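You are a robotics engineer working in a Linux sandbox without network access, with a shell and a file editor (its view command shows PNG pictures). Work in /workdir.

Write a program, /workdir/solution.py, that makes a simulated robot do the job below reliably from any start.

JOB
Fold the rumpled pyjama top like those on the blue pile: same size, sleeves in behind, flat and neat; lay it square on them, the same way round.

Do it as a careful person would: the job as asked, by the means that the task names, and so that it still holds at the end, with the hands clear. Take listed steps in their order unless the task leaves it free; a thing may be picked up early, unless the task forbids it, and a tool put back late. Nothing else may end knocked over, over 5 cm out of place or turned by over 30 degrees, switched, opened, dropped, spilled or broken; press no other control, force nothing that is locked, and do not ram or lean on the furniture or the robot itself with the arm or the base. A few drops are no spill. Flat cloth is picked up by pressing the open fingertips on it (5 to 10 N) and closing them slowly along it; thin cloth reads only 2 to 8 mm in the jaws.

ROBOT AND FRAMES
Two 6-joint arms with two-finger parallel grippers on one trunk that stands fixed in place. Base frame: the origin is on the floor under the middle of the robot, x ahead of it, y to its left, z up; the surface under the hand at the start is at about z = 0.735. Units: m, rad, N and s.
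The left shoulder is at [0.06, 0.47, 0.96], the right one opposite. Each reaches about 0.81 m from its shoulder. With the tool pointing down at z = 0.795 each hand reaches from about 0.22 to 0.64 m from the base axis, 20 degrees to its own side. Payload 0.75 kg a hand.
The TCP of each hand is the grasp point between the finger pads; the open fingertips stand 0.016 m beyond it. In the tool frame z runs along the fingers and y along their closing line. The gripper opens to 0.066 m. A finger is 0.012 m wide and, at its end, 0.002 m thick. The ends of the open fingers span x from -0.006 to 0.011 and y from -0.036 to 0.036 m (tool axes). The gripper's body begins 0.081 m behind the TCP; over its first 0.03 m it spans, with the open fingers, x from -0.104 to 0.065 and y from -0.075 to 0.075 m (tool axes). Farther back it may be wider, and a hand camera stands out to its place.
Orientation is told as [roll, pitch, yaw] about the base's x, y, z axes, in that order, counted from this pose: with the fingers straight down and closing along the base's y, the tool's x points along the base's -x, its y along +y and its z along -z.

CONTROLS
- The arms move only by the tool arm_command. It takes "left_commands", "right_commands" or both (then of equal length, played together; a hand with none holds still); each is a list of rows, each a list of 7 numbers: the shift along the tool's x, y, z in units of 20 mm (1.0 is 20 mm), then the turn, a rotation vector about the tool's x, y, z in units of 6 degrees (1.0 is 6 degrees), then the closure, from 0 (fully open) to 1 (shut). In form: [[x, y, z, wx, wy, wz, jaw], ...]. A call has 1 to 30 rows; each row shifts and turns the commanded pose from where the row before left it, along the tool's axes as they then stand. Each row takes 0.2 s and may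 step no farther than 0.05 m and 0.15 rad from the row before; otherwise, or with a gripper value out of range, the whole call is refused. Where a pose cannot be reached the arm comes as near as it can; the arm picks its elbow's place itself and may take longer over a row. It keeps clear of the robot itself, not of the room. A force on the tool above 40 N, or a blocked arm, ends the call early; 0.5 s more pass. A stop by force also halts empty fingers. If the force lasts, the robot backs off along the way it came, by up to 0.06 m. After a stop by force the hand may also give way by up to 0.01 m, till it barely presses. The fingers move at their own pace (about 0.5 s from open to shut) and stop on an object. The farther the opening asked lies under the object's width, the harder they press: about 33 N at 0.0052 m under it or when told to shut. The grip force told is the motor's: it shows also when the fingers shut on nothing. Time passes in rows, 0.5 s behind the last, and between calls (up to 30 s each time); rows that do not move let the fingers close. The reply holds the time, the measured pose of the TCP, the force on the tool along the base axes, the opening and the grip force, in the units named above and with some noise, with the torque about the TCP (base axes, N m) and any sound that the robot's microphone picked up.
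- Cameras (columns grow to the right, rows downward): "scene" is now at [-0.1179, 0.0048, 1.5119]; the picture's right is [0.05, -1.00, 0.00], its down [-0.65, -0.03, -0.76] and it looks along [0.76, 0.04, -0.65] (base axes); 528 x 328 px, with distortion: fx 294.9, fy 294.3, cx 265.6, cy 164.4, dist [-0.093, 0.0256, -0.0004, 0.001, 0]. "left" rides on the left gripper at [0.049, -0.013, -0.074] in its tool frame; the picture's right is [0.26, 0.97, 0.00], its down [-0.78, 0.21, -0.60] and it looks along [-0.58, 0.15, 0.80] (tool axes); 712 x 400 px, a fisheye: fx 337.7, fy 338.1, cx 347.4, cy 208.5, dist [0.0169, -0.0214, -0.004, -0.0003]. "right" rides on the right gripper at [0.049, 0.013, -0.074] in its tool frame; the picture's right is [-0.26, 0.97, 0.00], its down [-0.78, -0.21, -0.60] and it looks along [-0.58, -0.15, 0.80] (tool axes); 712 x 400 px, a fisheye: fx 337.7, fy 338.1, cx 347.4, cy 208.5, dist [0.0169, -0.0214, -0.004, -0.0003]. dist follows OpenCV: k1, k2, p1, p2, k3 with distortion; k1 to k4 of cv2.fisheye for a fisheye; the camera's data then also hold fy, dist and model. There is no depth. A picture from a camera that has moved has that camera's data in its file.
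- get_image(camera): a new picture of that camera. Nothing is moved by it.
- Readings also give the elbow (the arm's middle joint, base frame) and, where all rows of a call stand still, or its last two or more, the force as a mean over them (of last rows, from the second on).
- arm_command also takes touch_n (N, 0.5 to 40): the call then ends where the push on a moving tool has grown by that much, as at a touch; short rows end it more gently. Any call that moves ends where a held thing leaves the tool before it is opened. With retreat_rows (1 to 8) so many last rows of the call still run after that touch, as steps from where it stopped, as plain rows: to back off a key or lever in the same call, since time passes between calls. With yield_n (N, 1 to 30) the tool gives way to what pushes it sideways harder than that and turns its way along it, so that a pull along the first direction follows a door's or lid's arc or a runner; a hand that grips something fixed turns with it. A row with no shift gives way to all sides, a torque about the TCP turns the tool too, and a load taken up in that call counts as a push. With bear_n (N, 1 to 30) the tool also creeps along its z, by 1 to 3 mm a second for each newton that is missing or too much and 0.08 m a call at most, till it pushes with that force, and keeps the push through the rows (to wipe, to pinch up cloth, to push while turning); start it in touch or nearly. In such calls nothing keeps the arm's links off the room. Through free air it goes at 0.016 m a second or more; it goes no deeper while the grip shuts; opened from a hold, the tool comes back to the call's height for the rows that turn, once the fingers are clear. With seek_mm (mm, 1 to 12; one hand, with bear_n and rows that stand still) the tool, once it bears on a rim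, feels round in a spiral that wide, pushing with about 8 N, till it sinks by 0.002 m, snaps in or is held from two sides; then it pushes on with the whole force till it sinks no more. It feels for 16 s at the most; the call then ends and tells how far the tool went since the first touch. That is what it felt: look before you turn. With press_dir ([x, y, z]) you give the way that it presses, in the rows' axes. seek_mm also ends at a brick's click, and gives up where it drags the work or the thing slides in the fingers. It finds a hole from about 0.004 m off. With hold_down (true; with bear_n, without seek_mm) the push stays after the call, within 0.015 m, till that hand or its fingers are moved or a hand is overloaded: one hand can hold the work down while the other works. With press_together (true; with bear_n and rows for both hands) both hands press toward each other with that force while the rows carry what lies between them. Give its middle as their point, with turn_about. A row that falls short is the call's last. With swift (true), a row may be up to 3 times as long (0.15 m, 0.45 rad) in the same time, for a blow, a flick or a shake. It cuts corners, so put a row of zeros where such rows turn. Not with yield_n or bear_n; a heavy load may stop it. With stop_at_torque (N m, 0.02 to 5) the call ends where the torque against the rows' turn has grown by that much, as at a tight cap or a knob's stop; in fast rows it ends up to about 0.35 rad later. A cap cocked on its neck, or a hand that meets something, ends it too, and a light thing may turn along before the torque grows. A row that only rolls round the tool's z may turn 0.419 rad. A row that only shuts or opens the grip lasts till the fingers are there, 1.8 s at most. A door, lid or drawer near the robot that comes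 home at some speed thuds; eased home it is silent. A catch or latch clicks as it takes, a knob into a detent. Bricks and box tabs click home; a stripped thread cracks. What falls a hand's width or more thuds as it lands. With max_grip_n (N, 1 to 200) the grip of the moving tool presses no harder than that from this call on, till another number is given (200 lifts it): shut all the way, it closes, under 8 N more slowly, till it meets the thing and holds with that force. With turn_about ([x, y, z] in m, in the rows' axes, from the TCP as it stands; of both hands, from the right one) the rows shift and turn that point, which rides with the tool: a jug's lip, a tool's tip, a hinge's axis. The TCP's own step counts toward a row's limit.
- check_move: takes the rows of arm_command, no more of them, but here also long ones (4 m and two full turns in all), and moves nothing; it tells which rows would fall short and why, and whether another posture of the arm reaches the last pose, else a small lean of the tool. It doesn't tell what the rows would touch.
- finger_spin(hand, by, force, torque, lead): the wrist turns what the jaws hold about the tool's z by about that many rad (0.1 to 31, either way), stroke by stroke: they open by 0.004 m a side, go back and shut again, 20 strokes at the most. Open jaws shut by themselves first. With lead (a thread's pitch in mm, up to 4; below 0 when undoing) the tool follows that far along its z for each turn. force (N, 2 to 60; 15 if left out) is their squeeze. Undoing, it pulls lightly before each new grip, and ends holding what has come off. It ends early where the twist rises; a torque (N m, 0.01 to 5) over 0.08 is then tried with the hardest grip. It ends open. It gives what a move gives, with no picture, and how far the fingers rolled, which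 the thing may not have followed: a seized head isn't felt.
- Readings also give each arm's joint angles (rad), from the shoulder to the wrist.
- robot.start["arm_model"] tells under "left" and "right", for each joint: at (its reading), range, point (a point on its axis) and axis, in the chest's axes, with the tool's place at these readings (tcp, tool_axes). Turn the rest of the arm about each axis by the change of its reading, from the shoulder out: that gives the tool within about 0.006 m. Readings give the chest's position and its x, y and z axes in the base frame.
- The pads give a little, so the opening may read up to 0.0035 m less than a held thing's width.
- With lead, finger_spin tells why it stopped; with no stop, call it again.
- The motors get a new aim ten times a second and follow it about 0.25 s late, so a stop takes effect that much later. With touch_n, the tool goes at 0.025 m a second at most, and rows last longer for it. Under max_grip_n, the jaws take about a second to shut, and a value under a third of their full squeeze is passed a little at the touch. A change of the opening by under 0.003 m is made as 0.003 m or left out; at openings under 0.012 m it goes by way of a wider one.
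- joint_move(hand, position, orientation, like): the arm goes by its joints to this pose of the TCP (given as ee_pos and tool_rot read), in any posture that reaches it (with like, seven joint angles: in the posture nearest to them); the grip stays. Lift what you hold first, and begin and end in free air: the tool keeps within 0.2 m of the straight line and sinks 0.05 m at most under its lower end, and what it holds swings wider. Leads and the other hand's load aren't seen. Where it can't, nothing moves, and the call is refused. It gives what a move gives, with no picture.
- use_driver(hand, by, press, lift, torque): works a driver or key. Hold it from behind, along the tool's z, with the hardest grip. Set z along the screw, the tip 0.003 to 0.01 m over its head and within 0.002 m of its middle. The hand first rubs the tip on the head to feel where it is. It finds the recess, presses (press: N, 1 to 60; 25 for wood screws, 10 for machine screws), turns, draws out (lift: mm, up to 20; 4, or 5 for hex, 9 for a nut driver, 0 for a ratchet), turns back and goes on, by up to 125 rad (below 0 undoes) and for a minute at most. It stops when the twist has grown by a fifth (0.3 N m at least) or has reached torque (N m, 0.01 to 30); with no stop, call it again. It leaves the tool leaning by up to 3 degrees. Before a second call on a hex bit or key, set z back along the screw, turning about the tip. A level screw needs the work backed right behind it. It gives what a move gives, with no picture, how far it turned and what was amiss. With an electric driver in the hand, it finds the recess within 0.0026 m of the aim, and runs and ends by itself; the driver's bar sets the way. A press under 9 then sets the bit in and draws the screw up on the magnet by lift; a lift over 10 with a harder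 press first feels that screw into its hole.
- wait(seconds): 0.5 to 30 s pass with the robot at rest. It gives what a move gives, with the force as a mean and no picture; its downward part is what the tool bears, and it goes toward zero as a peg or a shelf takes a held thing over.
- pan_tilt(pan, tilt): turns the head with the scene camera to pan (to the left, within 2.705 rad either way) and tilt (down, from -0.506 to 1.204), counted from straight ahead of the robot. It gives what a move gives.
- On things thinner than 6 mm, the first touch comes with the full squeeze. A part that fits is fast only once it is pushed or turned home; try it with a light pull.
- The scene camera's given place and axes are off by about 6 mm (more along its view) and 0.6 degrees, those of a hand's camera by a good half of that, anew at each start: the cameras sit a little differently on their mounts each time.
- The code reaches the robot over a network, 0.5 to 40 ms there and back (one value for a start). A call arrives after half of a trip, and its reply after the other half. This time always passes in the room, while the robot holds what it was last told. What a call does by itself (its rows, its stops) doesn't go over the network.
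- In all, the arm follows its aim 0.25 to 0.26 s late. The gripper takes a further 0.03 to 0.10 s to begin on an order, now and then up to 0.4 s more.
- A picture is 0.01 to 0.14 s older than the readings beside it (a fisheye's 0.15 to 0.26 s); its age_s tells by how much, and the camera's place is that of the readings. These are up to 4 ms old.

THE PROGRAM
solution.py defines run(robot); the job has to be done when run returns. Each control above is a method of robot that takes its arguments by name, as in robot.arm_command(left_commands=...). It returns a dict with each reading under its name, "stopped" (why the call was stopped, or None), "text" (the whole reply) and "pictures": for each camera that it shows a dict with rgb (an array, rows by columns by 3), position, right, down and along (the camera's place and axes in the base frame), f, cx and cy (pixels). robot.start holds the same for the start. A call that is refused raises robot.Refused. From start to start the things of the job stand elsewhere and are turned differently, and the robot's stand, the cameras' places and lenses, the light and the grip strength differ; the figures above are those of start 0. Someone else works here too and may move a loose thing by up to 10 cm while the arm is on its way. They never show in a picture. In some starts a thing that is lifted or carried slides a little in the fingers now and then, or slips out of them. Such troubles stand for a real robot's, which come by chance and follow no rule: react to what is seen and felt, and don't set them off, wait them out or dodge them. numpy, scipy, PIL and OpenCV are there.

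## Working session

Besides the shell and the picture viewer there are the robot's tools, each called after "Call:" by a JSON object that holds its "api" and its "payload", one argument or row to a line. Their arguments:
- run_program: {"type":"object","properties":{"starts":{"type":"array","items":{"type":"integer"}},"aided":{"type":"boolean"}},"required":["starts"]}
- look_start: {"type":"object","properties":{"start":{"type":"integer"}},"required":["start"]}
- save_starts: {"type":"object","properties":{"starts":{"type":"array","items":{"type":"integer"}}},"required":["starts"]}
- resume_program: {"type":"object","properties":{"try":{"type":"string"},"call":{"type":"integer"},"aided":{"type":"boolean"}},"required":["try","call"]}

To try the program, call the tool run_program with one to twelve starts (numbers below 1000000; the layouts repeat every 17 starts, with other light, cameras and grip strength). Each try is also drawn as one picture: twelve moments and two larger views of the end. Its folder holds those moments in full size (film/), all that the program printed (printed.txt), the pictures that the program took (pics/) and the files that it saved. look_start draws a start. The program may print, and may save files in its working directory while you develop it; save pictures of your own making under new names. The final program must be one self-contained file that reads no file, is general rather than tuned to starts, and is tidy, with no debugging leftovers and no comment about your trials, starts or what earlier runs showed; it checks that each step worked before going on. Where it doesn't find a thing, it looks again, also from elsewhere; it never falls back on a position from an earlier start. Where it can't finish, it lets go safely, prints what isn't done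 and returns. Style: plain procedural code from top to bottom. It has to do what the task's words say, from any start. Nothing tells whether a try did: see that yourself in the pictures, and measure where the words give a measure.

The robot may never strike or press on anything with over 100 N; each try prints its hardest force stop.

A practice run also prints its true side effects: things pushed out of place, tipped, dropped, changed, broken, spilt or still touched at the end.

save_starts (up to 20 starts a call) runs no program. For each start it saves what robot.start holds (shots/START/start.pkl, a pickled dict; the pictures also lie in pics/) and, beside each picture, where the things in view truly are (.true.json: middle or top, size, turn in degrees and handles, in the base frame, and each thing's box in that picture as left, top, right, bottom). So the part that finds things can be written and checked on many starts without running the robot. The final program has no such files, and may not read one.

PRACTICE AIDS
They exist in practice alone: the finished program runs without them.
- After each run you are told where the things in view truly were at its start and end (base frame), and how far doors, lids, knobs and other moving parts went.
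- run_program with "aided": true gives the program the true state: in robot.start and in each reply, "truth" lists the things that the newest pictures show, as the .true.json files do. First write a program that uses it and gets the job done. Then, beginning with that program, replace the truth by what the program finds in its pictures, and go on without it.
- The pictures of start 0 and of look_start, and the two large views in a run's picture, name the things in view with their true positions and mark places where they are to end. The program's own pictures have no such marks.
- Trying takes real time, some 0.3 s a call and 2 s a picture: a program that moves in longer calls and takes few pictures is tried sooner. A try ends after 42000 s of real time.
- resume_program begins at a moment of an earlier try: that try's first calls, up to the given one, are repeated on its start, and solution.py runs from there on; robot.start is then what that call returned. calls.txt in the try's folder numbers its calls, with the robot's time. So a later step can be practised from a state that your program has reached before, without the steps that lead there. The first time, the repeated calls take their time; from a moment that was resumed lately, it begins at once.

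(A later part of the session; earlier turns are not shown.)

```bash
cd /workdir/dev; cat p2_zfit.py p3_air.py
```

```text
# ---------------------------------------------------------------- the shape of the top

LENGTH, BODY, FOLD_LINE = 0.42, 0.15, PILE_SIZE[1] / 2      # BODY and FOLD_LINE are counted from the middle
PRINT_SPOT = (0.0, -0.152)
# One half of the outline, as (to the left, toward the collar) from the nape, with the name of the stretch before it.
OPEN_SHAPE = [((0.0, 0.0), ""), ((0.03, 0.002), "neck"), ((0.05, 0.012), "neck"), ((0.065, 0.0), "neck"),
              ((0.145, -0.036), "shoulder"), ((0.245, -0.098), "sleeve"), ((0.193, -0.178), "sleeve"),
              ((BODY, -0.165), "sleeve"), ((BODY, -LENGTH), "side"), ((0.0, -LENGTH), "hem")]
STRIP_SHAPE = OPEN_SHAPE[:4] + [((FOLD_LINE, -0.014), "shoulder"), ((FOLD_LINE, -LENGTH), "side"), ((0.0, -LENGTH), "hem")]


def on_top(fit, points):
    """Table positions of points given as (to the left, toward the collar) from the nape."""
    axes = np.stack([direction(fit["angle"] + np.pi / 2), direction(fit["angle"])])
    return fit["nape"] + (np.asarray(points) * fit["scale"]) @ axes


def in_top(fit, points):
    along, across = box_coordinates(fit["nape"], fit["angle"], points)
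    return np.stack([across, along], axis=-1) / fit["scale"]


def lookup(layer, points):
    cells = (np.asarray(points) - MAP_XY[0, 0]) / CELL
    return ndimage.map_coordinates(np.asarray(layer, float), np.moveaxis(cells, -1, 0), order=1, mode="nearest")


def depth_in(mask):
    """The distance from the outline: above 0 inside, below 0 outside."""
    return CELL * ndimage.gaussian_filter(ndimage.distance_transform_edt(mask) - ndimage.distance_transform_edt(~mask), 1)


def half_shape(side, folded):
    return STRIP_SHAPE if side in folded else OPEN_SHAPE


def outline_samples(folded):
    """Points along the outline of a top with these sides folded in, their outward normals and their (name, side)."""
    points, normals, names = [], [], []
    for side in (1, -1):
        shape = half_shape(side, folded)
        for (start, _), (end, name) in zip(shape, shape[1:]):
            edge = np.subtract(end, start)
            count = int(np.ceil(np.linalg.norm(edge) / 0.008))
            for share in (np.arange(count) + 0.5) / count:
                points.append((start + share * edge) * [side, 1])
                normals.append(unit([-edge[1], edge[0]]) * [side, 1])
                names.append((name, side))
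    return np.array(points), np.array(normals), names


def rough_fits(mask, folded, angles):
    """The best place of the shape for each angle, as (score, angle, nape)."""
    polygon = [(side * a, b + 0.2) for side in (1, -1) for (a, b), _ in half_shape(side, folded)[::side]]
    image, step = mask[::2, ::2].astype(np.float32), 2 * CELL
    for angle in angles:
        corners = on_top({"nape": 0.0, "angle": angle, "scale": 1.0}, polygon) / step + 75
        inside = cv2.fillPoly(np.zeros((151, 151), np.uint8), [np.round(corners[:, ::-1]).astype(np.int32)], 1)
        depth = ndimage.distance_transform_edt(inside) - ndimage.distance_transform_edt(1 - inside)
        kernel = np.clip(depth / 2, -1, 1) * np.clip(2 - np.abs(depth) / 3, 0, 1) + 0.3 * inside
        score = cv2.filter2D(image, -1, kernel.astype(np.float32), borderType=cv2.BORDER_CONSTANT)
        row, column = np.unravel_index(score.argmax(), score.shape)
        yield score.max(), angle, MAP_XY[2 * row, 2 * column] + 0.2 * direction(angle)


def fit_top(mask, folded=(), near_angle=None):
    """Where the top lies, and for each (name, side) how much of that stretch of its outline shows."""
    angles = np.radians(np.arange(0, 360, 5)) if near_angle is None else near_angle + np.radians(np.arange(-30, 31, 5))
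    depth = depth_in(mask)
    points, normals, names = outline_samples(folded)

    def as_fit(values):
        return {"nape": values[:2], "angle": values[2], "scale": 1 + [0.02, 0.06] * np.tanh(values[3:])}

    def showing(values, tolerance):
        inner, rim, outer = (lookup(depth, on_top(as_fit(values), points + way * normals)) for way in (-0.008, 0, 0.008))
        return (np.abs(rim) < tolerance) & (inner - outer > 0.009)

    fits = []
    for _, angle, nape in sorted(rough_fits(mask, folded, angles), key=lambda fit: -fit[0])[:6]:
        values = np.array([*nape, angle, 0.0, 0.0])
        for tolerance in (0.02, 0.012, 0.008):
            rim = points[showing(values, tolerance)]
            values = optimize.least_squares(
                lambda v: np.hstack([lookup(depth, on_top(as_fit(v), rim)) / 0.004, 2 * v[3:]]),
                values, loss="soft_l1", x_scale=[0.01, 0.01, 0.05, 1, 1], max_nfev=15).x
        shown = showing(values, 0.013)
        parts = {part: np.mean([seen for seen, name in zip(shown, names) if name == part]) for part in set(names)}
        fits.append(dict(as_fit(values), score=showing(values, 0.008).mean(), shows=parts))
    return max(fits, key=lambda fit: fit["score"])


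def edge_at(mask, fit, side, along):
    """How far from the middle line the cloth ends on one side, at this place along the top."""
    cloth = in_top(fit, MAP_XY[mask])
    return np.median([np.max(side * cloth[np.abs(cloth[:, 1] - along - way) < 0.003, 0], initial=0.0)
                      for way in np.linspace(-0.012, 0.012, 5)])


def way_out(mask, inner, angle):
    """How far it is from a spot on the cloth to its outline, along a heading."""
    along, across = box_coordinates(inner, angle, MAP_XY[mask])
    return np.median([np.max(along[np.abs(across - way) < 0.003], initial=-0.1) for way in np.linspace(-0.012, 0.012, 5)])


def tip_of(mask, way, radius=0.035):
    """The cloth's farthest point in a direction, and the middle of the cloth around that point."""
    cloth = MAP_XY[mask]
    tip = cloth[np.argmax(cloth @ way)]
    return tip, cloth[np.linalg.norm(cloth - tip, axis=1) < radius].mean(axis=0)


def best_side(fit):
    """The side of the top whose outline shows best, and how well its worst stretch does."""
    showing = {side: [fit["shows"][part, side] for part in ("shoulder", "sleeve", "side")] for side in (1, -1)}
    side = max(showing, key=lambda side: sum(showing[side]))
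    return side, min(showing[side])


def face_up(view, fit):
    near = np.linalg.norm(in_top(fit, MAP_XY[view["print"]]) - PRINT_SPOT, axis=1) < 0.05
    return near.sum() * CELL ** 2 > 0.0004


# ---------------------------------------------------------------- shaking out the heap

def hang_pose(hand, z):
    return np.array([0.42, SIDE[hand] * 0.1, z]), tilted(1.4)


def ready_pose(hand, z):
    return np.array([0.38, SIDE[hand] * 0.16, z]), tilted(1.1), 0.0


def pick_heap():
    """Take a shallow hold in the middle of whatever lies there; the hand that has it, or None."""
    for height in (0.045, 0.025, 0.012):
        mask = survey(TABLE_Z + height / 2)["mask"]
        if mask.sum() * CELL ** 2 < 0.008:
            continue
        depth = ndimage.distance_transform_edt(mask)
        spot = MAP_XY[np.unravel_index(depth.argmax(), depth.shape)]
        hand = "left" if np.linalg.norm(spot - SHOULDER["left"][:2]) < 0.7 or spot[1] > 0 else "right"
        point = at(spot, TABLE_Z + height - 0.008)
        angles = within_reach(hand, point + 0.05 * UP, tilted(0.0))[1]
        follow({hand: (point + 0.13 * UP, angles)}, {hand: (point + 0.03 * UP, angles)}, {hand: (point, angles)})
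        set_jaws([hand], 0.35, 0.7, 1.0)
        if holding(hand):
            follow({hand: (point + 0.15 * UP, angles)},
                   {hand: hang_pose(hand, 1.4), OTHER[hand]: ready_pose(OTHER[hand], 1.12)})
            if holding(hand):
                return hand
        follow({hand: (place(hand) + 0.12 * UP, angles_of(hand), 0.0)})
    return None


def lowest_in_scene(holder):
    """The scene camera's place and its line of sight to the lower end of what hangs from the hand."""
    turn_head(0.0, 0.52)
    pic = picture("scene")
    drop, aside = np.meshgrid(np.arange(0, 0.66, 0.002), np.arange(-0.14, 0.14, 0.002), indexing="ij")
    grid = measured(holder)[0] + np.dstack([np.full(drop.shape, 0.02), aside, -drop])
    labels, _ = ndimage.label(ndimage.binary_closing(sample(pic, cloth_pixels(pic), grid) > 0.5, iterations=4))
    upper = labels[20:80]
    if not upper.any():
        return None
    cloth = labels == np.bincount(upper[upper > 0]).argmax()
    last = np.flatnonzero(cloth.any(axis=1))[-1]
    return pic["position"], at(grid[last - 3:last + 1][cloth[last - 3:last + 1]].mean(axis=0), grid[last, 0, 2])


def lowest_from_hand(hand, eye, tip, span):
    """Cross the scene camera's line from the eye to the tip with the hand camera's line to the lowest cloth."""
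    pic = picture(hand)
    ahead = unit((tip - pic["position"]) * [1, 1, 0])
    rise, aside = np.meshgrid(np.arange(-span, span, 0.001), np.arange(-span, span, 0.001), indexing="ij")
    grid = tip + rise[..., None] * UP + aside[..., None] * np.cross(UP, ahead)
    blue = ndimage.binary_opening(hues(pic)[0] - state["cast"][hand][0] > 0.42, np.ones((5, 5)))
    labels, _ = ndimage.label(sample(pic, blue, grid) > 0.5)
    cloth = np.isin(labels, labels[-1]) & (labels > 0)
    if cloth.sum() < 100:
        return None
    first = np.argmax(cloth.any(axis=1))
    sight = at(grid[first:first + 12][cloth[first:first + 12]].mean(axis=0), grid[first, 0, 2]) - pic["position"]
    share = np.linalg.solve(np.column_stack([sight[:2], (eye - tip)[:2]]), (eye - pic["position"])[:2])[0]
    return pic["position"] + share * sight


def take_lowest(holder):
    """With the free hand, take the lowest tip of what hangs from the holder; the length between them, or None."""
    hand, angles = OTHER[holder], tilted(1.25)
    for depth in (0.026, 0.034, 0.042):
        line = lowest_in_scene(holder) if holding(holder) else None
        if line is None:
            return None
        eye, tip = line
        for back, rise, span in ((0.15, 0.02, 0.1), (0.055, -0.008, 0.035)):
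            point = at(tip[:2] - back * direction(arm_heading(hand, tip)), max(tip[2], 0.84) + rise)
            follow({hand: (point, angles, 0.0)}, rest=1)
            found = lowest_from_hand(hand, eye, tip, span)
            if found is not None:
                tip = found
        grip = tip + depth * UP + 0.004 * measured(hand)[1][:, 2]
        aim = grip + (place(hand) - measured(hand)[0]) * [1, 1, 0]
        follow({hand: (aim - (depth + 0.016) * UP, angles)}, {hand: (aim, angles)}, step=0.03)
        settle({hand: grip})
        set_jaws([hand], 1.0)
        if holding(hand):
            return np.linalg.norm(measured(hand)[0] - measured(holder)[0])
        follow({hand: (grip - 0.05 * UP, angles, 0.0)}, {hand: ready_pose(hand, grip[2] - 0.03)}, rest=2)
    return None


def abreast(x, y, z, gap, tilt):
    """Both hands side by side, gap apart."""
    return {hand: (np.array([x, y + SIDE[hand] * gap / 2, z]), tilted(tilt)) for hand in HANDS}


def hand_over(giver, length):
    """Let go with one hand, so that the cloth swings down clear of the other and then hangs from it."""
    taker = OTHER[giver]
    follow(abreast(0.43, 0.0, 1.3, 0.85 * length, 1.3))
    set_jaws([giver], 0.0)
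    follow({giver: (place(giver) + [-0.04, SIDE[giver] * 0.08, 0.0], angles_of(giver))},
           {giver: ready_pose(giver, 1.08), taker: hang_pose(taker, 1.51)}, rest=2)
    return taker


def sleeve_hand():
    """Which hand has a sleeve, if the top hangs flat between that sleeve and the opposite corner of the hem."""
    turn_head(0.0, 0.52)
    pic = picture("scene")
    held = {hand: measured(hand)[0] for hand in HANDS}
    middle = (held["left"] + held["right"]) / 2
    drop, y = MAP_XY[..., 0] - 0.3, MAP_XY[..., 1]
    plane = np.dstack([np.full(y.shape, middle[0] + 0.02), y, middle[2] - drop])
    mask = ndimage.binary_fill_holes(sample(pic, cloth_pixels(pic), plane) > 0.5)
    fit = fit_top(largest(mask & (drop < 0.38) & (y < held["left"][1]) & (y > held["right"][1])))
    if fit["score"] < 0.3:
        return None
    return "left" if fit["nape"][1] > middle[1] else "right"


def let_go(ahead=-0.02):
    set_jaws(HANDS, 0.3)
    follow({hand: (place(hand) + [ahead, 0.0, 0.1], angles_of(hand)) for hand in HANDS})


def lay_diagonally(sleeve, gap):
    """Draw the stretched top onto the table toward the robot, the sleeve ending nearest to it."""
    right, left = state["lane"]
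    right -= 0.04 * (sleeve == "left")
    hem_y = np.clip((right + left) / 2 - SIDE[sleeve] * 0.22, right + 0.02, left - 0.025)
    hem = np.array([state["edge"] + 0.15, hem_y])
    back = direction(SIDE[sleeve] * 0.35)
    ends = {OTHER[sleeve]: hem, sleeve: hem + gap * SIDE[sleeve] * direction(heading(back) + np.pi / 2)}
    legs = [{hand: (at(end + way * back, TABLE_Z + height), tilted(tilt)) for hand, end in ends.items()}
            for way, height, tilt in ((0.33, 0.35, 1.1), (0.05, 0.075, 0.6), (0.0, 0.045, 0.4))]
    last = legs[-1][sleeve][0]
    last[1] = np.clip(last[1], right - 0.02, left + 0.06)
    follow(*legs)
    let_go()


def spread_heap():
    """Hang the top from its lowest tips in turn till it is held across its diagonal, and lay it down so."""
    holder = pick_heap()
    length = take_lowest(holder) if holder else None
    for _ in range(4):
        if length is None:
            break
        if length > 0.44:
            follow(abreast(0.5, -0.04, 1.22, length + 0.015, 1.2), rest=2)
            sleeve = sleeve_hand()
            if sleeve and all(holding(hand) for hand in HANDS):
                lay_diagonally(sleeve, length + 0.015)
                return
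        holder = hand_over(holder, length)
        length = take_lowest(holder)
    put_down()


def put_down():
    """Lower whatever the hands hold onto the free part of the table and let go."""
    holders = [hand for hand in HANDS if holding(hand)]
    if holders:
        poses = abreast(state["edge"] + 0.17, np.mean(state["lane"]), TABLE_Z + 0.1, 0.3 * (len(holders) - 1), 0.5)
        follow({hand: poses[hand] if hand in holders else parked(hand) for hand in HANDS})
        set_jaws(holders, 0.0)
        follow({hand: (place(hand) + 0.12 * UP, angles_of(hand)) for hand in holders})
```

```bash
cd /workdir/dev; cat p4_pinch.py p5_fold.py p6_pile.py p8_begin.py
```

```text
# ---------------------------------------------------------------- pinching cloth off the table

WIGGLE = 0.0012         # a row that only shuts the grip would wait for the fingers
SCOOP = 0.25            # the lean that lets the outer finger slide under an edge
MOST_TWIST = 2.7
FINGERTIP = np.array([0.0025, 0.0, 0.016])      # between the ends of the fingers, in the tool's axes


def tip_pose(hand, spot, height, yaw, lean):
    """The pose that puts the fingertips at this height over the spot, leaning more than asked if it has to."""
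    tips, lean = at(spot, TABLE_Z + height), np.array(lean, float)
    point = tips + FINGERTIP[2] * UP
    while (unit(lean) @ direction(arm_heading(hand, tips)) > 0.65 and np.linalg.norm(lean) < 0.75 + 2 * height
           and posture(hand, point, *leaning(hand, tips, yaw, lean)[:2])[0] > WRIST_REACH):
        lean += 0.02 * unit(lean)
    angles = within_reach(hand, point, leaning(hand, tips, yaw, lean))[1]
    angles[2] = np.clip(angles[2], -MOST_TWIST, MOST_TWIST)
    return tips - tool_axes(hand, tips, angles) @ FINGERTIP, angles


def plan_grip(hand, spot, closing, leeway=0.0, scoop=0.0):
    """The most upright grip that closes along a heading, with the finger on that side lower by `scoop`; or None."""
    point, radial = at(spot, TABLE_Z + 0.035), arm_heading(hand, spot)
    for miss in sorted(np.arange(-leeway, leeway + 0.01, 0.1), key=abs):
        yaw = radial + wrap(2 * (closing + np.pi / 2 - radial)) / 2 + miss
        for pitch in np.arange(0.0, 0.75, 0.02) * np.sign(np.cos(yaw - radial)):
            lean = pitch * direction(yaw) - scoop * direction(closing + miss)
            if posture(hand, point, *leaning(hand, point, yaw, lean)[:2])[0] < WRIST_REACH - 0.008:
                return {"spot": np.array(spot), "yaw": yaw, "lean": lean, "out": direction(closing + miss)}
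    return None


def plan_clamp(hand, inner, out, opening, leeway=0.0, scoop=SCOOP):
    """A grip in which one finger stays over the inner spot while the other comes in from the heading `out`."""
    grip = plan_grip(hand, inner + opening / 2 * direction(out), out, leeway, scoop)
    return grip and dict(grip, spot=inner + opening / 2 * grip["out"], one_sided=True)


def grip_pose(hand, grip, height, shift=0.0):
    return tip_pose(hand, grip["spot"] + shift, height, grip["yaw"], grip["lean"])


def hand_offset(hand, view, spot):
    """How far the hand's own camera finds the cloth around a spot from where the scene camera saw it."""
    pic = picture(hand)
    light = hues(pic)[2]
    lit = ndimage.binary_erosion(light > 0.28 * np.percentile(light, 90), iterations=4)
    wide = np.stack(np.meshgrid(*[np.arange(-120, 121) * 0.001] * 2, indexing="ij"), axis=-1)
    near = wide[35:-35, 35:-35]
    points = np.dstack([spot + near, np.full(near.shape[:2], view["z"])])
    blue = sample(pic, blueness(pic), points)
    usable = (sample(pic, lit, points) > 0.9) & (lookup(ndimage.binary_dilation(view["hidden"], iterations=8), spot + near) < 0.5)
    usable &= points[..., 0] > state["edge"] + 0.01
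    seen = usable * ((blue > 0.6) * 1.0 - (blue < 0.25)) * np.exp(-(near ** 2).sum(axis=-1) / 0.08 ** 2)
    known = np.clip(lookup(depth_in(view["mask"]), spot + wide) / 0.004, -1, 1)
    shifts = wide[85:-85, 85:-85]
    score = cv2.matchTemplate(known.astype(np.float32), seen.astype(np.float32), cv2.TM_CCORR)
    score -= 0.25 * ((shifts / 0.001) ** 2).sum(axis=-1)
    best = np.unravel_index(score.argmax(), score.shape)
    return -shifts[best] if score[best] > 0.75 * np.abs(seen).sum() else None


def pinch(grips, view, opening):
    """Press the open fingertips on the cloth and close them slowly."""
    jaw = closure(opening)
    follow({hand: (*grip_pose(hand, grip, 0.13), jaw) for hand, grip in grips.items()},
           {hand: grip_pose(hand, grip, 0.045) for hand, grip in grips.items()}, rest=1)
    for hand, grip in grips.items():
        offset = hand_offset(hand, view, grip["spot"])
        if offset is None:
            return False
        add_sighting(view["pic"], at(grip["spot"], view["z"]), at(grip["spot"] + offset, view["z"]))
        grip["spot"] = grip["spot"] + offset
    short = {hand: place(hand) - measured(hand)[0] for hand in grips}
    poses = {hand: grip_pose(hand, grip, 0.02 if "one_sided" in grip else 0.016) for hand, grip in grips.items()}
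    follow({hand: (point + short[hand], angles) for hand, (point, angles) in poses.items()}, step=0.02)
    settle({hand: at(point, measured(hand)[0][2]) for hand, (point, _) in poses.items()}, 0.004)
    widths = [opening] * 6 + list(np.arange(opening - 0.008, 0.012, -0.008)) + [0.0]
    paths = {}
    for hand, grip in grips.items():
        axes = measured(hand)[1]
        drift = at(-0.5 * grip["out"] * ("one_sided" in grip), 0.0)
        paths[hand] = [(place(hand) + (opening - width) * drift + WIGGLE * axes[:, 0] * (row > 4 and (len(widths) - row) % 2 == 0),
                        angles_of(hand), closure(width)) for row, width in enumerate(widths)]
    down = unit(sum(-measured(hand)[1][2] for hand in grips))
    play(paths, bear_n=7.0, press_dir=[float(v) for v in down])
    for hand, grip in grips.items():
        state["aim"][hand] = (at(place(hand), measured(hand)[0][2] - 0.008), angles_of(hand))
        grip["spot"] = (measured(hand)[0] + measured(hand)[1] @ FINGERTIP)[:2]
    return all(holding(hand) for hand in grips)


def back_off(hands):
    """Open the fingers and rise clear of the cloth."""
    set_jaws(hands, 0.3)
    follow({hand: (place(hand) + 0.12 * UP, angles_of(hand)) for hand in hands})


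def draw_out(hands):
    """Open the fingers a little, draw them back along their length and rise."""
    set_jaws(hands, closure(0.022))
    back = {hand: place(hand) - 0.04 * measured(hand)[1][:, 2] + 0.02 * UP for hand in hands}
    follow({hand: (back[hand], angles_of(hand)) for hand in hands},
           {hand: (back[hand] + 0.09 * UP, angles_of(hand)) for hand in hands}, step=0.035)


# ---------------------------------------------------------------- folding

HALF_FOLD = 0.012 - PILE_SIZE[0]        # counted from the nape toward the collar
HEM_INSET, SHOULDER_INSET = 0.018, 0.042
SIDE_INSET = 0.022
LINE_OPENING = 0.04


def hands_for(collar_spot, hem_spot):
    """The hand for the collar's end and the hand for the hem's end."""
    return HANDS if collar_spot[1] > hem_spot[1] else HANDS[::-1]


def line_grips(fit, shoulder, hem, hem_closing=None):
    """Grips at both ends of a fold line, and the hand at the hem."""
    across = fit["angle"] + np.pi / 2
    collar_hand, hem_hand = hands_for(shoulder, hem)
    return {collar_hand: plan_grip(collar_hand, shoulder, across, 1.5),
            hem_hand: plan_grip(hem_hand, hem, across if hem_closing is None else hem_closing, 1.5)}, hem_hand


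def fold_line_grips(view, fit, side):
    shoulder = on_top(fit, (side * FOLD_LINE, -SHOULDER_INSET))
    if fit["shows"]["hem", side] > 0.6:
        across = min(edge_at(view["mask"], fit, side, 0.03 - LENGTH), BODY + 0.005) - BODY + FOLD_LINE
        return line_grips(fit, shoulder, on_top(fit, (side * across, HEM_INSET - LENGTH)))
    corner = on_top(fit, (side * BODY, -LENGTH))
    tip, inner = tip_of(view["mask"] & (np.linalg.norm(MAP_XY - corner, axis=-1) < 0.09), unit(corner - fit["nape"]), 0.05)
    return line_grips(fit, shoulder, tip + 0.032 * unit(inner - tip), heading(inner - tip))


def crosswise_hold(grips, hem_hand):
    """A function for the poses that stretch a pinched line across the free part of the table."""
    gap = np.linalg.norm(grips["left"]["spot"] - grips["right"]["spot"]) + 0.016
    right, left = state["lane"]
    hem_y = min(left - 0.028, 0.145) if hem_hand == "left" else np.clip(left - gap - 0.075, right + 0.02, -0.21)
    ys = {hem_hand: hem_y, OTHER[hem_hand]: hem_y - SIDE[hem_hand] * gap}
    course = heading(grips["left"]["spot"] - grips["right"]["spot"]) - np.pi / 2
    yaws = {hand: np.pi / 2 * np.sign(np.sin(grip["yaw"] - course)) for hand, grip in grips.items()}

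    def hold(way, height, pitch):
        return {hand: tip_pose(hand, (state["edge"] + way, ys[hand]), height, yaws[hand], (pitch, 0.0)) for hand in HANDS}
    return hold


def turn_over(view, fit, side):
    """Lift the top by one fold line and draw it onto the table: it lies turned over, with that side folded onto it."""
    grips, hem_hand = fold_line_grips(view, fit, side)
    if None in grips.values():
        return False
    if not pinch(grips, view, LINE_OPENING):
        back_off(HANDS)
        return True
    hold = crosswise_hold(grips, hem_hand)
    follow({hand: grip_pose(hand, grip, 0.1) for hand, grip in grips.items()}, hold(0.27, 0.46, 0.9), rest=2)
    if not all(holding(hand) for hand in HANDS):
        put_down()
        return True
    note_view()
    follow(hold(0.42, 0.37, 1.1), hold(0.33, 0.25, 0.9), hold(0.09, 0.045, 0.45), hold(0.04, 0.018, 0.35))
    let_go()
    return True


def fold_side(view, fit, side):
    """Fold the open side over the back, by its sleeve and its corner of the hem."""
    mask, out = view["mask"], fit["angle"] + side * np.pi / 2
    outward, opening = direction(out), 0.034
    hem = on_top(fit, (side * 0.12, -LENGTH + 0.03))
    hem += (way_out(mask, hem, out) - 0.02) * outward - (way_out(mask, hem, fit["angle"] + np.pi) - HEM_INSET) * direction(fit["angle"])
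    sleeve = on_top(fit, (side * 0.18, -0.115))
    sleeve += (way_out(mask, sleeve, out) - opening - 0.014) * outward
    sleeve_hand, hem_hand = hands_for(fit["nape"], hem)
    for short in np.arange(0.0, 0.05, 0.01):
        grips = {sleeve_hand: plan_clamp(sleeve_hand, sleeve - short * outward, out, opening, 0.6, 0.0),
                 hem_hand: plan_clamp(hem_hand, hem, out, opening, 0.6, 0.12)}
        if None not in grips.values():
            break
    else:
        return False
    radius = {hand: way_out(mask, spot, out + np.pi) - PILE_SIZE[1] for hand, spot in ((sleeve_hand, sleeve - short * outward), (hem_hand, hem))}
    note('radius', radius, grips)
    if not pinch(grips, view, opening):
        back_off(HANDS)
        return True

    def over(share, rise, height, lean):
        return {hand: tip_pose(hand, grip["spot"] - share * radius[hand] * outward, rise * radius[hand] + height, grip["yaw"],
                               (1 - lean) * grip["lean"] + 0.6 * lean * outward) for hand, grip in grips.items()}
    note_view(HANDS)
    follow(over(0.2, 0.45, 0.035, 0.0), over(1.0, 0.8, 0.035, 0.4), over(1.6, 0.35, 0.025, 0.9), over(2.0, 0.0, 0.016, 1.0), step=0.025)
    settle({hand: point for hand, (point, _) in over(2.0, 0.0, 0.016, 1.0).items()})
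    note_view(HANDS)
    draw_out(HANDS)
    return True


def corner_clamps(mask, middle, end, slants, depth, opening):
    """Grips at the two corners of one end of the cloth, each slanting outward by its angle."""
    grips = {}
    for hand, slant in slants.items():
        aside = end + np.sign(slant) * np.pi / 2
        inner = middle + (way_out(mask, middle, aside) - SIDE_INSET) * direction(aside)
        inner += (way_out(mask, inner, end) - depth) * direction(end)
        grips[hand] = plan_clamp(hand, inner, end + slant, opening, 0.5)
    return grips


def flipped_yaw(grip, end, share):
    """A slanting grip has to turn as the cloth is turned over toward the opposite of the heading `end`."""
    return grip["yaw"] - 2 * share * wrap(heading(grip["out"]) - end)


def fold_hem_over(view, fit):
    """Lift the hem by its corners, which draws the collar within reach, and lay it on the shoulders."""
    mask, along, end = view["mask"], direction(fit["angle"]), fit["angle"] + np.pi
    grips = corner_clamps(mask, on_top(fit, (0.0, 0.04 - LENGTH)), end, {"left": -0.01, "right": 0.75}, 0.024, 0.044)
    if None in grips.values():
        return False
    note('grips', grips)
    if not pinch(grips, view, 0.044):
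        back_off(HANDS)
        return True
    note_view(HANDS)
    neck = np.array(state['truth']['neck'][:2])
    apart = {hand: 0.003 * SIDE[hand] * direction(fit["angle"] + np.pi / 2) for hand in HANDS}

    def hold(way, height, share, aside=apart):
        return {hand: tip_pose(hand, grip["spot"] + way * along + aside[hand], height, flipped_yaw(grip, end, share),
                               (1 - share) * grip["lean"] + 0.45 * share * direction(arm_heading(hand, grip["spot"] + way * along)))
                for hand, grip in grips.items()}
    follow(hold(0.0, 0.1, 0.2), hold(0.0, 0.22, 0.4), step=0.035)
    note_view()
    drawn = np.array(state['truth']['neck'][:2]) - neck
    travel = LENGTH - 0.012 - 2 * 0.024 + drawn @ along
    note('drawn', drawn, travel)
    follow(hold(travel - 0.17, 0.19, 0.6), hold(travel - 0.07, 0.08, 0.9), step=0.035, rest=1)
    note_view(HANDS)
    follow(hold(travel - 0.02, 0.03, 1.0), hold(travel, 0.018, 1.0), step=0.025)
    settle({hand: point for hand, (point, _) in hold(travel, 0.018, 1.0).items()})
    note_view(HANDS)
    draw_out(HANDS)
    return True


# ---------------------------------------------------------------- onto the pile

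def find_packet(mask, near_angle):
    """The rectangle around the folded top: its middle, its heading, its size and how well the top fills it."""
    cloth = MAP_XY[mask]
    boxes = []
    for angle in near_angle + np.radians(np.arange(-25, 26)):
        ends = np.percentile(np.stack(box_coordinates(0.0, angle, cloth)), [1, 99], axis=1)
        size = (ends[1] - ends[0]) / 0.98
        middle = ends.mean(axis=0) @ np.stack([direction(angle), direction(angle + np.pi / 2)])
        boxes.append({"centre": middle, "angle": angle, "size": size, "fill": len(cloth) * CELL ** 2 / size.prod()})
    return max(boxes, key=lambda box: box["fill"])


def print_centre(pic, near, z):
    """The middle of the pale print near a spot, on a top that lies at height z; None if it doesn't show."""
    grid = np.stack(np.meshgrid(*[np.arange(-70, 71) * 0.001] * 2, indexing="ij"), axis=-1)
    points = np.dstack([near + grid, np.full(grid.shape[:2], z)])
    blue, light = sample(pic, blueness(pic), points), sample(pic, hues(pic)[2], points)
    if (blue > 0.7).mean() < 0.2:
        return None
    pale = (blue > 0.12) & (blue < 0.6) & (light > 1.15 * np.median(light[blue > 0.7]))
    pale &= ndimage.binary_closing(blue > 0.7, iterations=12)
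    if pale.sum() < 300:
        return None
    corners = cv2.minAreaRect(np.argwhere(largest(ndimage.binary_closing(pale, iterations=4))).astype(np.float32))
    return near + (np.array(corners[0]) - 70) * 0.001


def sight_pile(view):
    """Look at the pile's print from close by, so that the scene camera tells its place as the left hand finds it."""
    pile = state["pile"]
    seen = print_centre(view["pic"], pile["centre"] - 0.05 * direction(pile["angle"]), PILE_TOP)
    if seen is None:
        return
    yaw = pile["angle"] - np.pi / 2
    follow({"left": (*tip_pose("left", seen, 0.2, yaw, 0.0, 0.0), 0.0)}, {"left": tip_pose("left", seen, 0.11, yaw, 0.0, 0.0)}, rest=1)
    found = print_centre(picture("left"), seen, PILE_TOP)
    if found is not None:
        for _ in range(3):
            add_sighting(view["pic"], at(seen, PILE_TOP), at(found, PILE_TOP))
    follow({"left": tip_pose("left", seen, 0.2, yaw, 0.0, 0.0)})


def carry_to_pile(view, packet):
    """Lift the folded top by its fold, turn its front the pile's way and draw it onto the pile from beyond."""
    hand, along, pile = "left", direction(packet["angle"]), state["pile"]
    yaw, ahead = pile["angle"] - np.pi / 2, direction(pile["angle"])
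    fold = packet["centre"] - packet["size"][0] / 2 * along
    grip = plan_grip(hand, fold + 0.01 * along, packet["angle"], 0.2, packet["angle"] + np.pi / 2)
    if grip is None:
        return False
    if not pinch({hand: grip}, view, 0.05, along):
        back_off([hand])
        return True
    note_view([hand])
    follow({hand: grip_pose(hand, grip, 0.14, 0.05 * along)}, {hand: grip_pose(hand, grip, 0.3, 0.1 * along)})
    follow({hand: tip_pose(hand, (0.45, 0.05), 0.32, yaw, 0.0, 0.0)}, rest=2)
    if not holding(hand):
        return True
    pic = table_picture()
    spot = print_centre(pic, find_pile(pic)["centre"] - 0.05 * ahead, PILE_TOP)
    centre = pile["centre"] if spot is None else spot + 0.05 * ahead

    def over_pile(way, height, pitch):
        return {hand: tip_pose(hand, centre + (way - PILE_SIZE[0] / 2) * ahead, PILE_TOP - TABLE_Z + height, yaw, pitch, pile["angle"])}
    follow(over_pile(0.27, 0.25, 0.3), rest=2)
    note_view()
    follow(over_pile(0.26, 0.2, 0.3), over_pile(0.06, 0.05, 0.25), over_pile(0.02, 0.02, 0.25), step=0.03)
    settle({hand: over_pile(0.02, 0.02, 0.25)[hand][0]})
    note_view([hand])
    set_jaws([hand], closure(0.035))
    follow({hand: (place(hand) + at(-0.02 * ahead, 0.06), angles_of(hand))}, {hand: (place(hand) + at(-0.02 * ahead, 0.14), angles_of(hand))})
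    return True


def begin(robot):
    state.clear()
    state.update(robot=robot, reading=robot.start, cast={}, aim={}, jaw={hand: 0.0 for hand in HANDS},
                 mount=np.zeros(6), sightings=[])
    for hand in HANDS:
        aim_as_measured(hand)
    for camera, pic in robot.start["pictures"].items():
        learn_table_colour(dict(pic, camera=camera))
```

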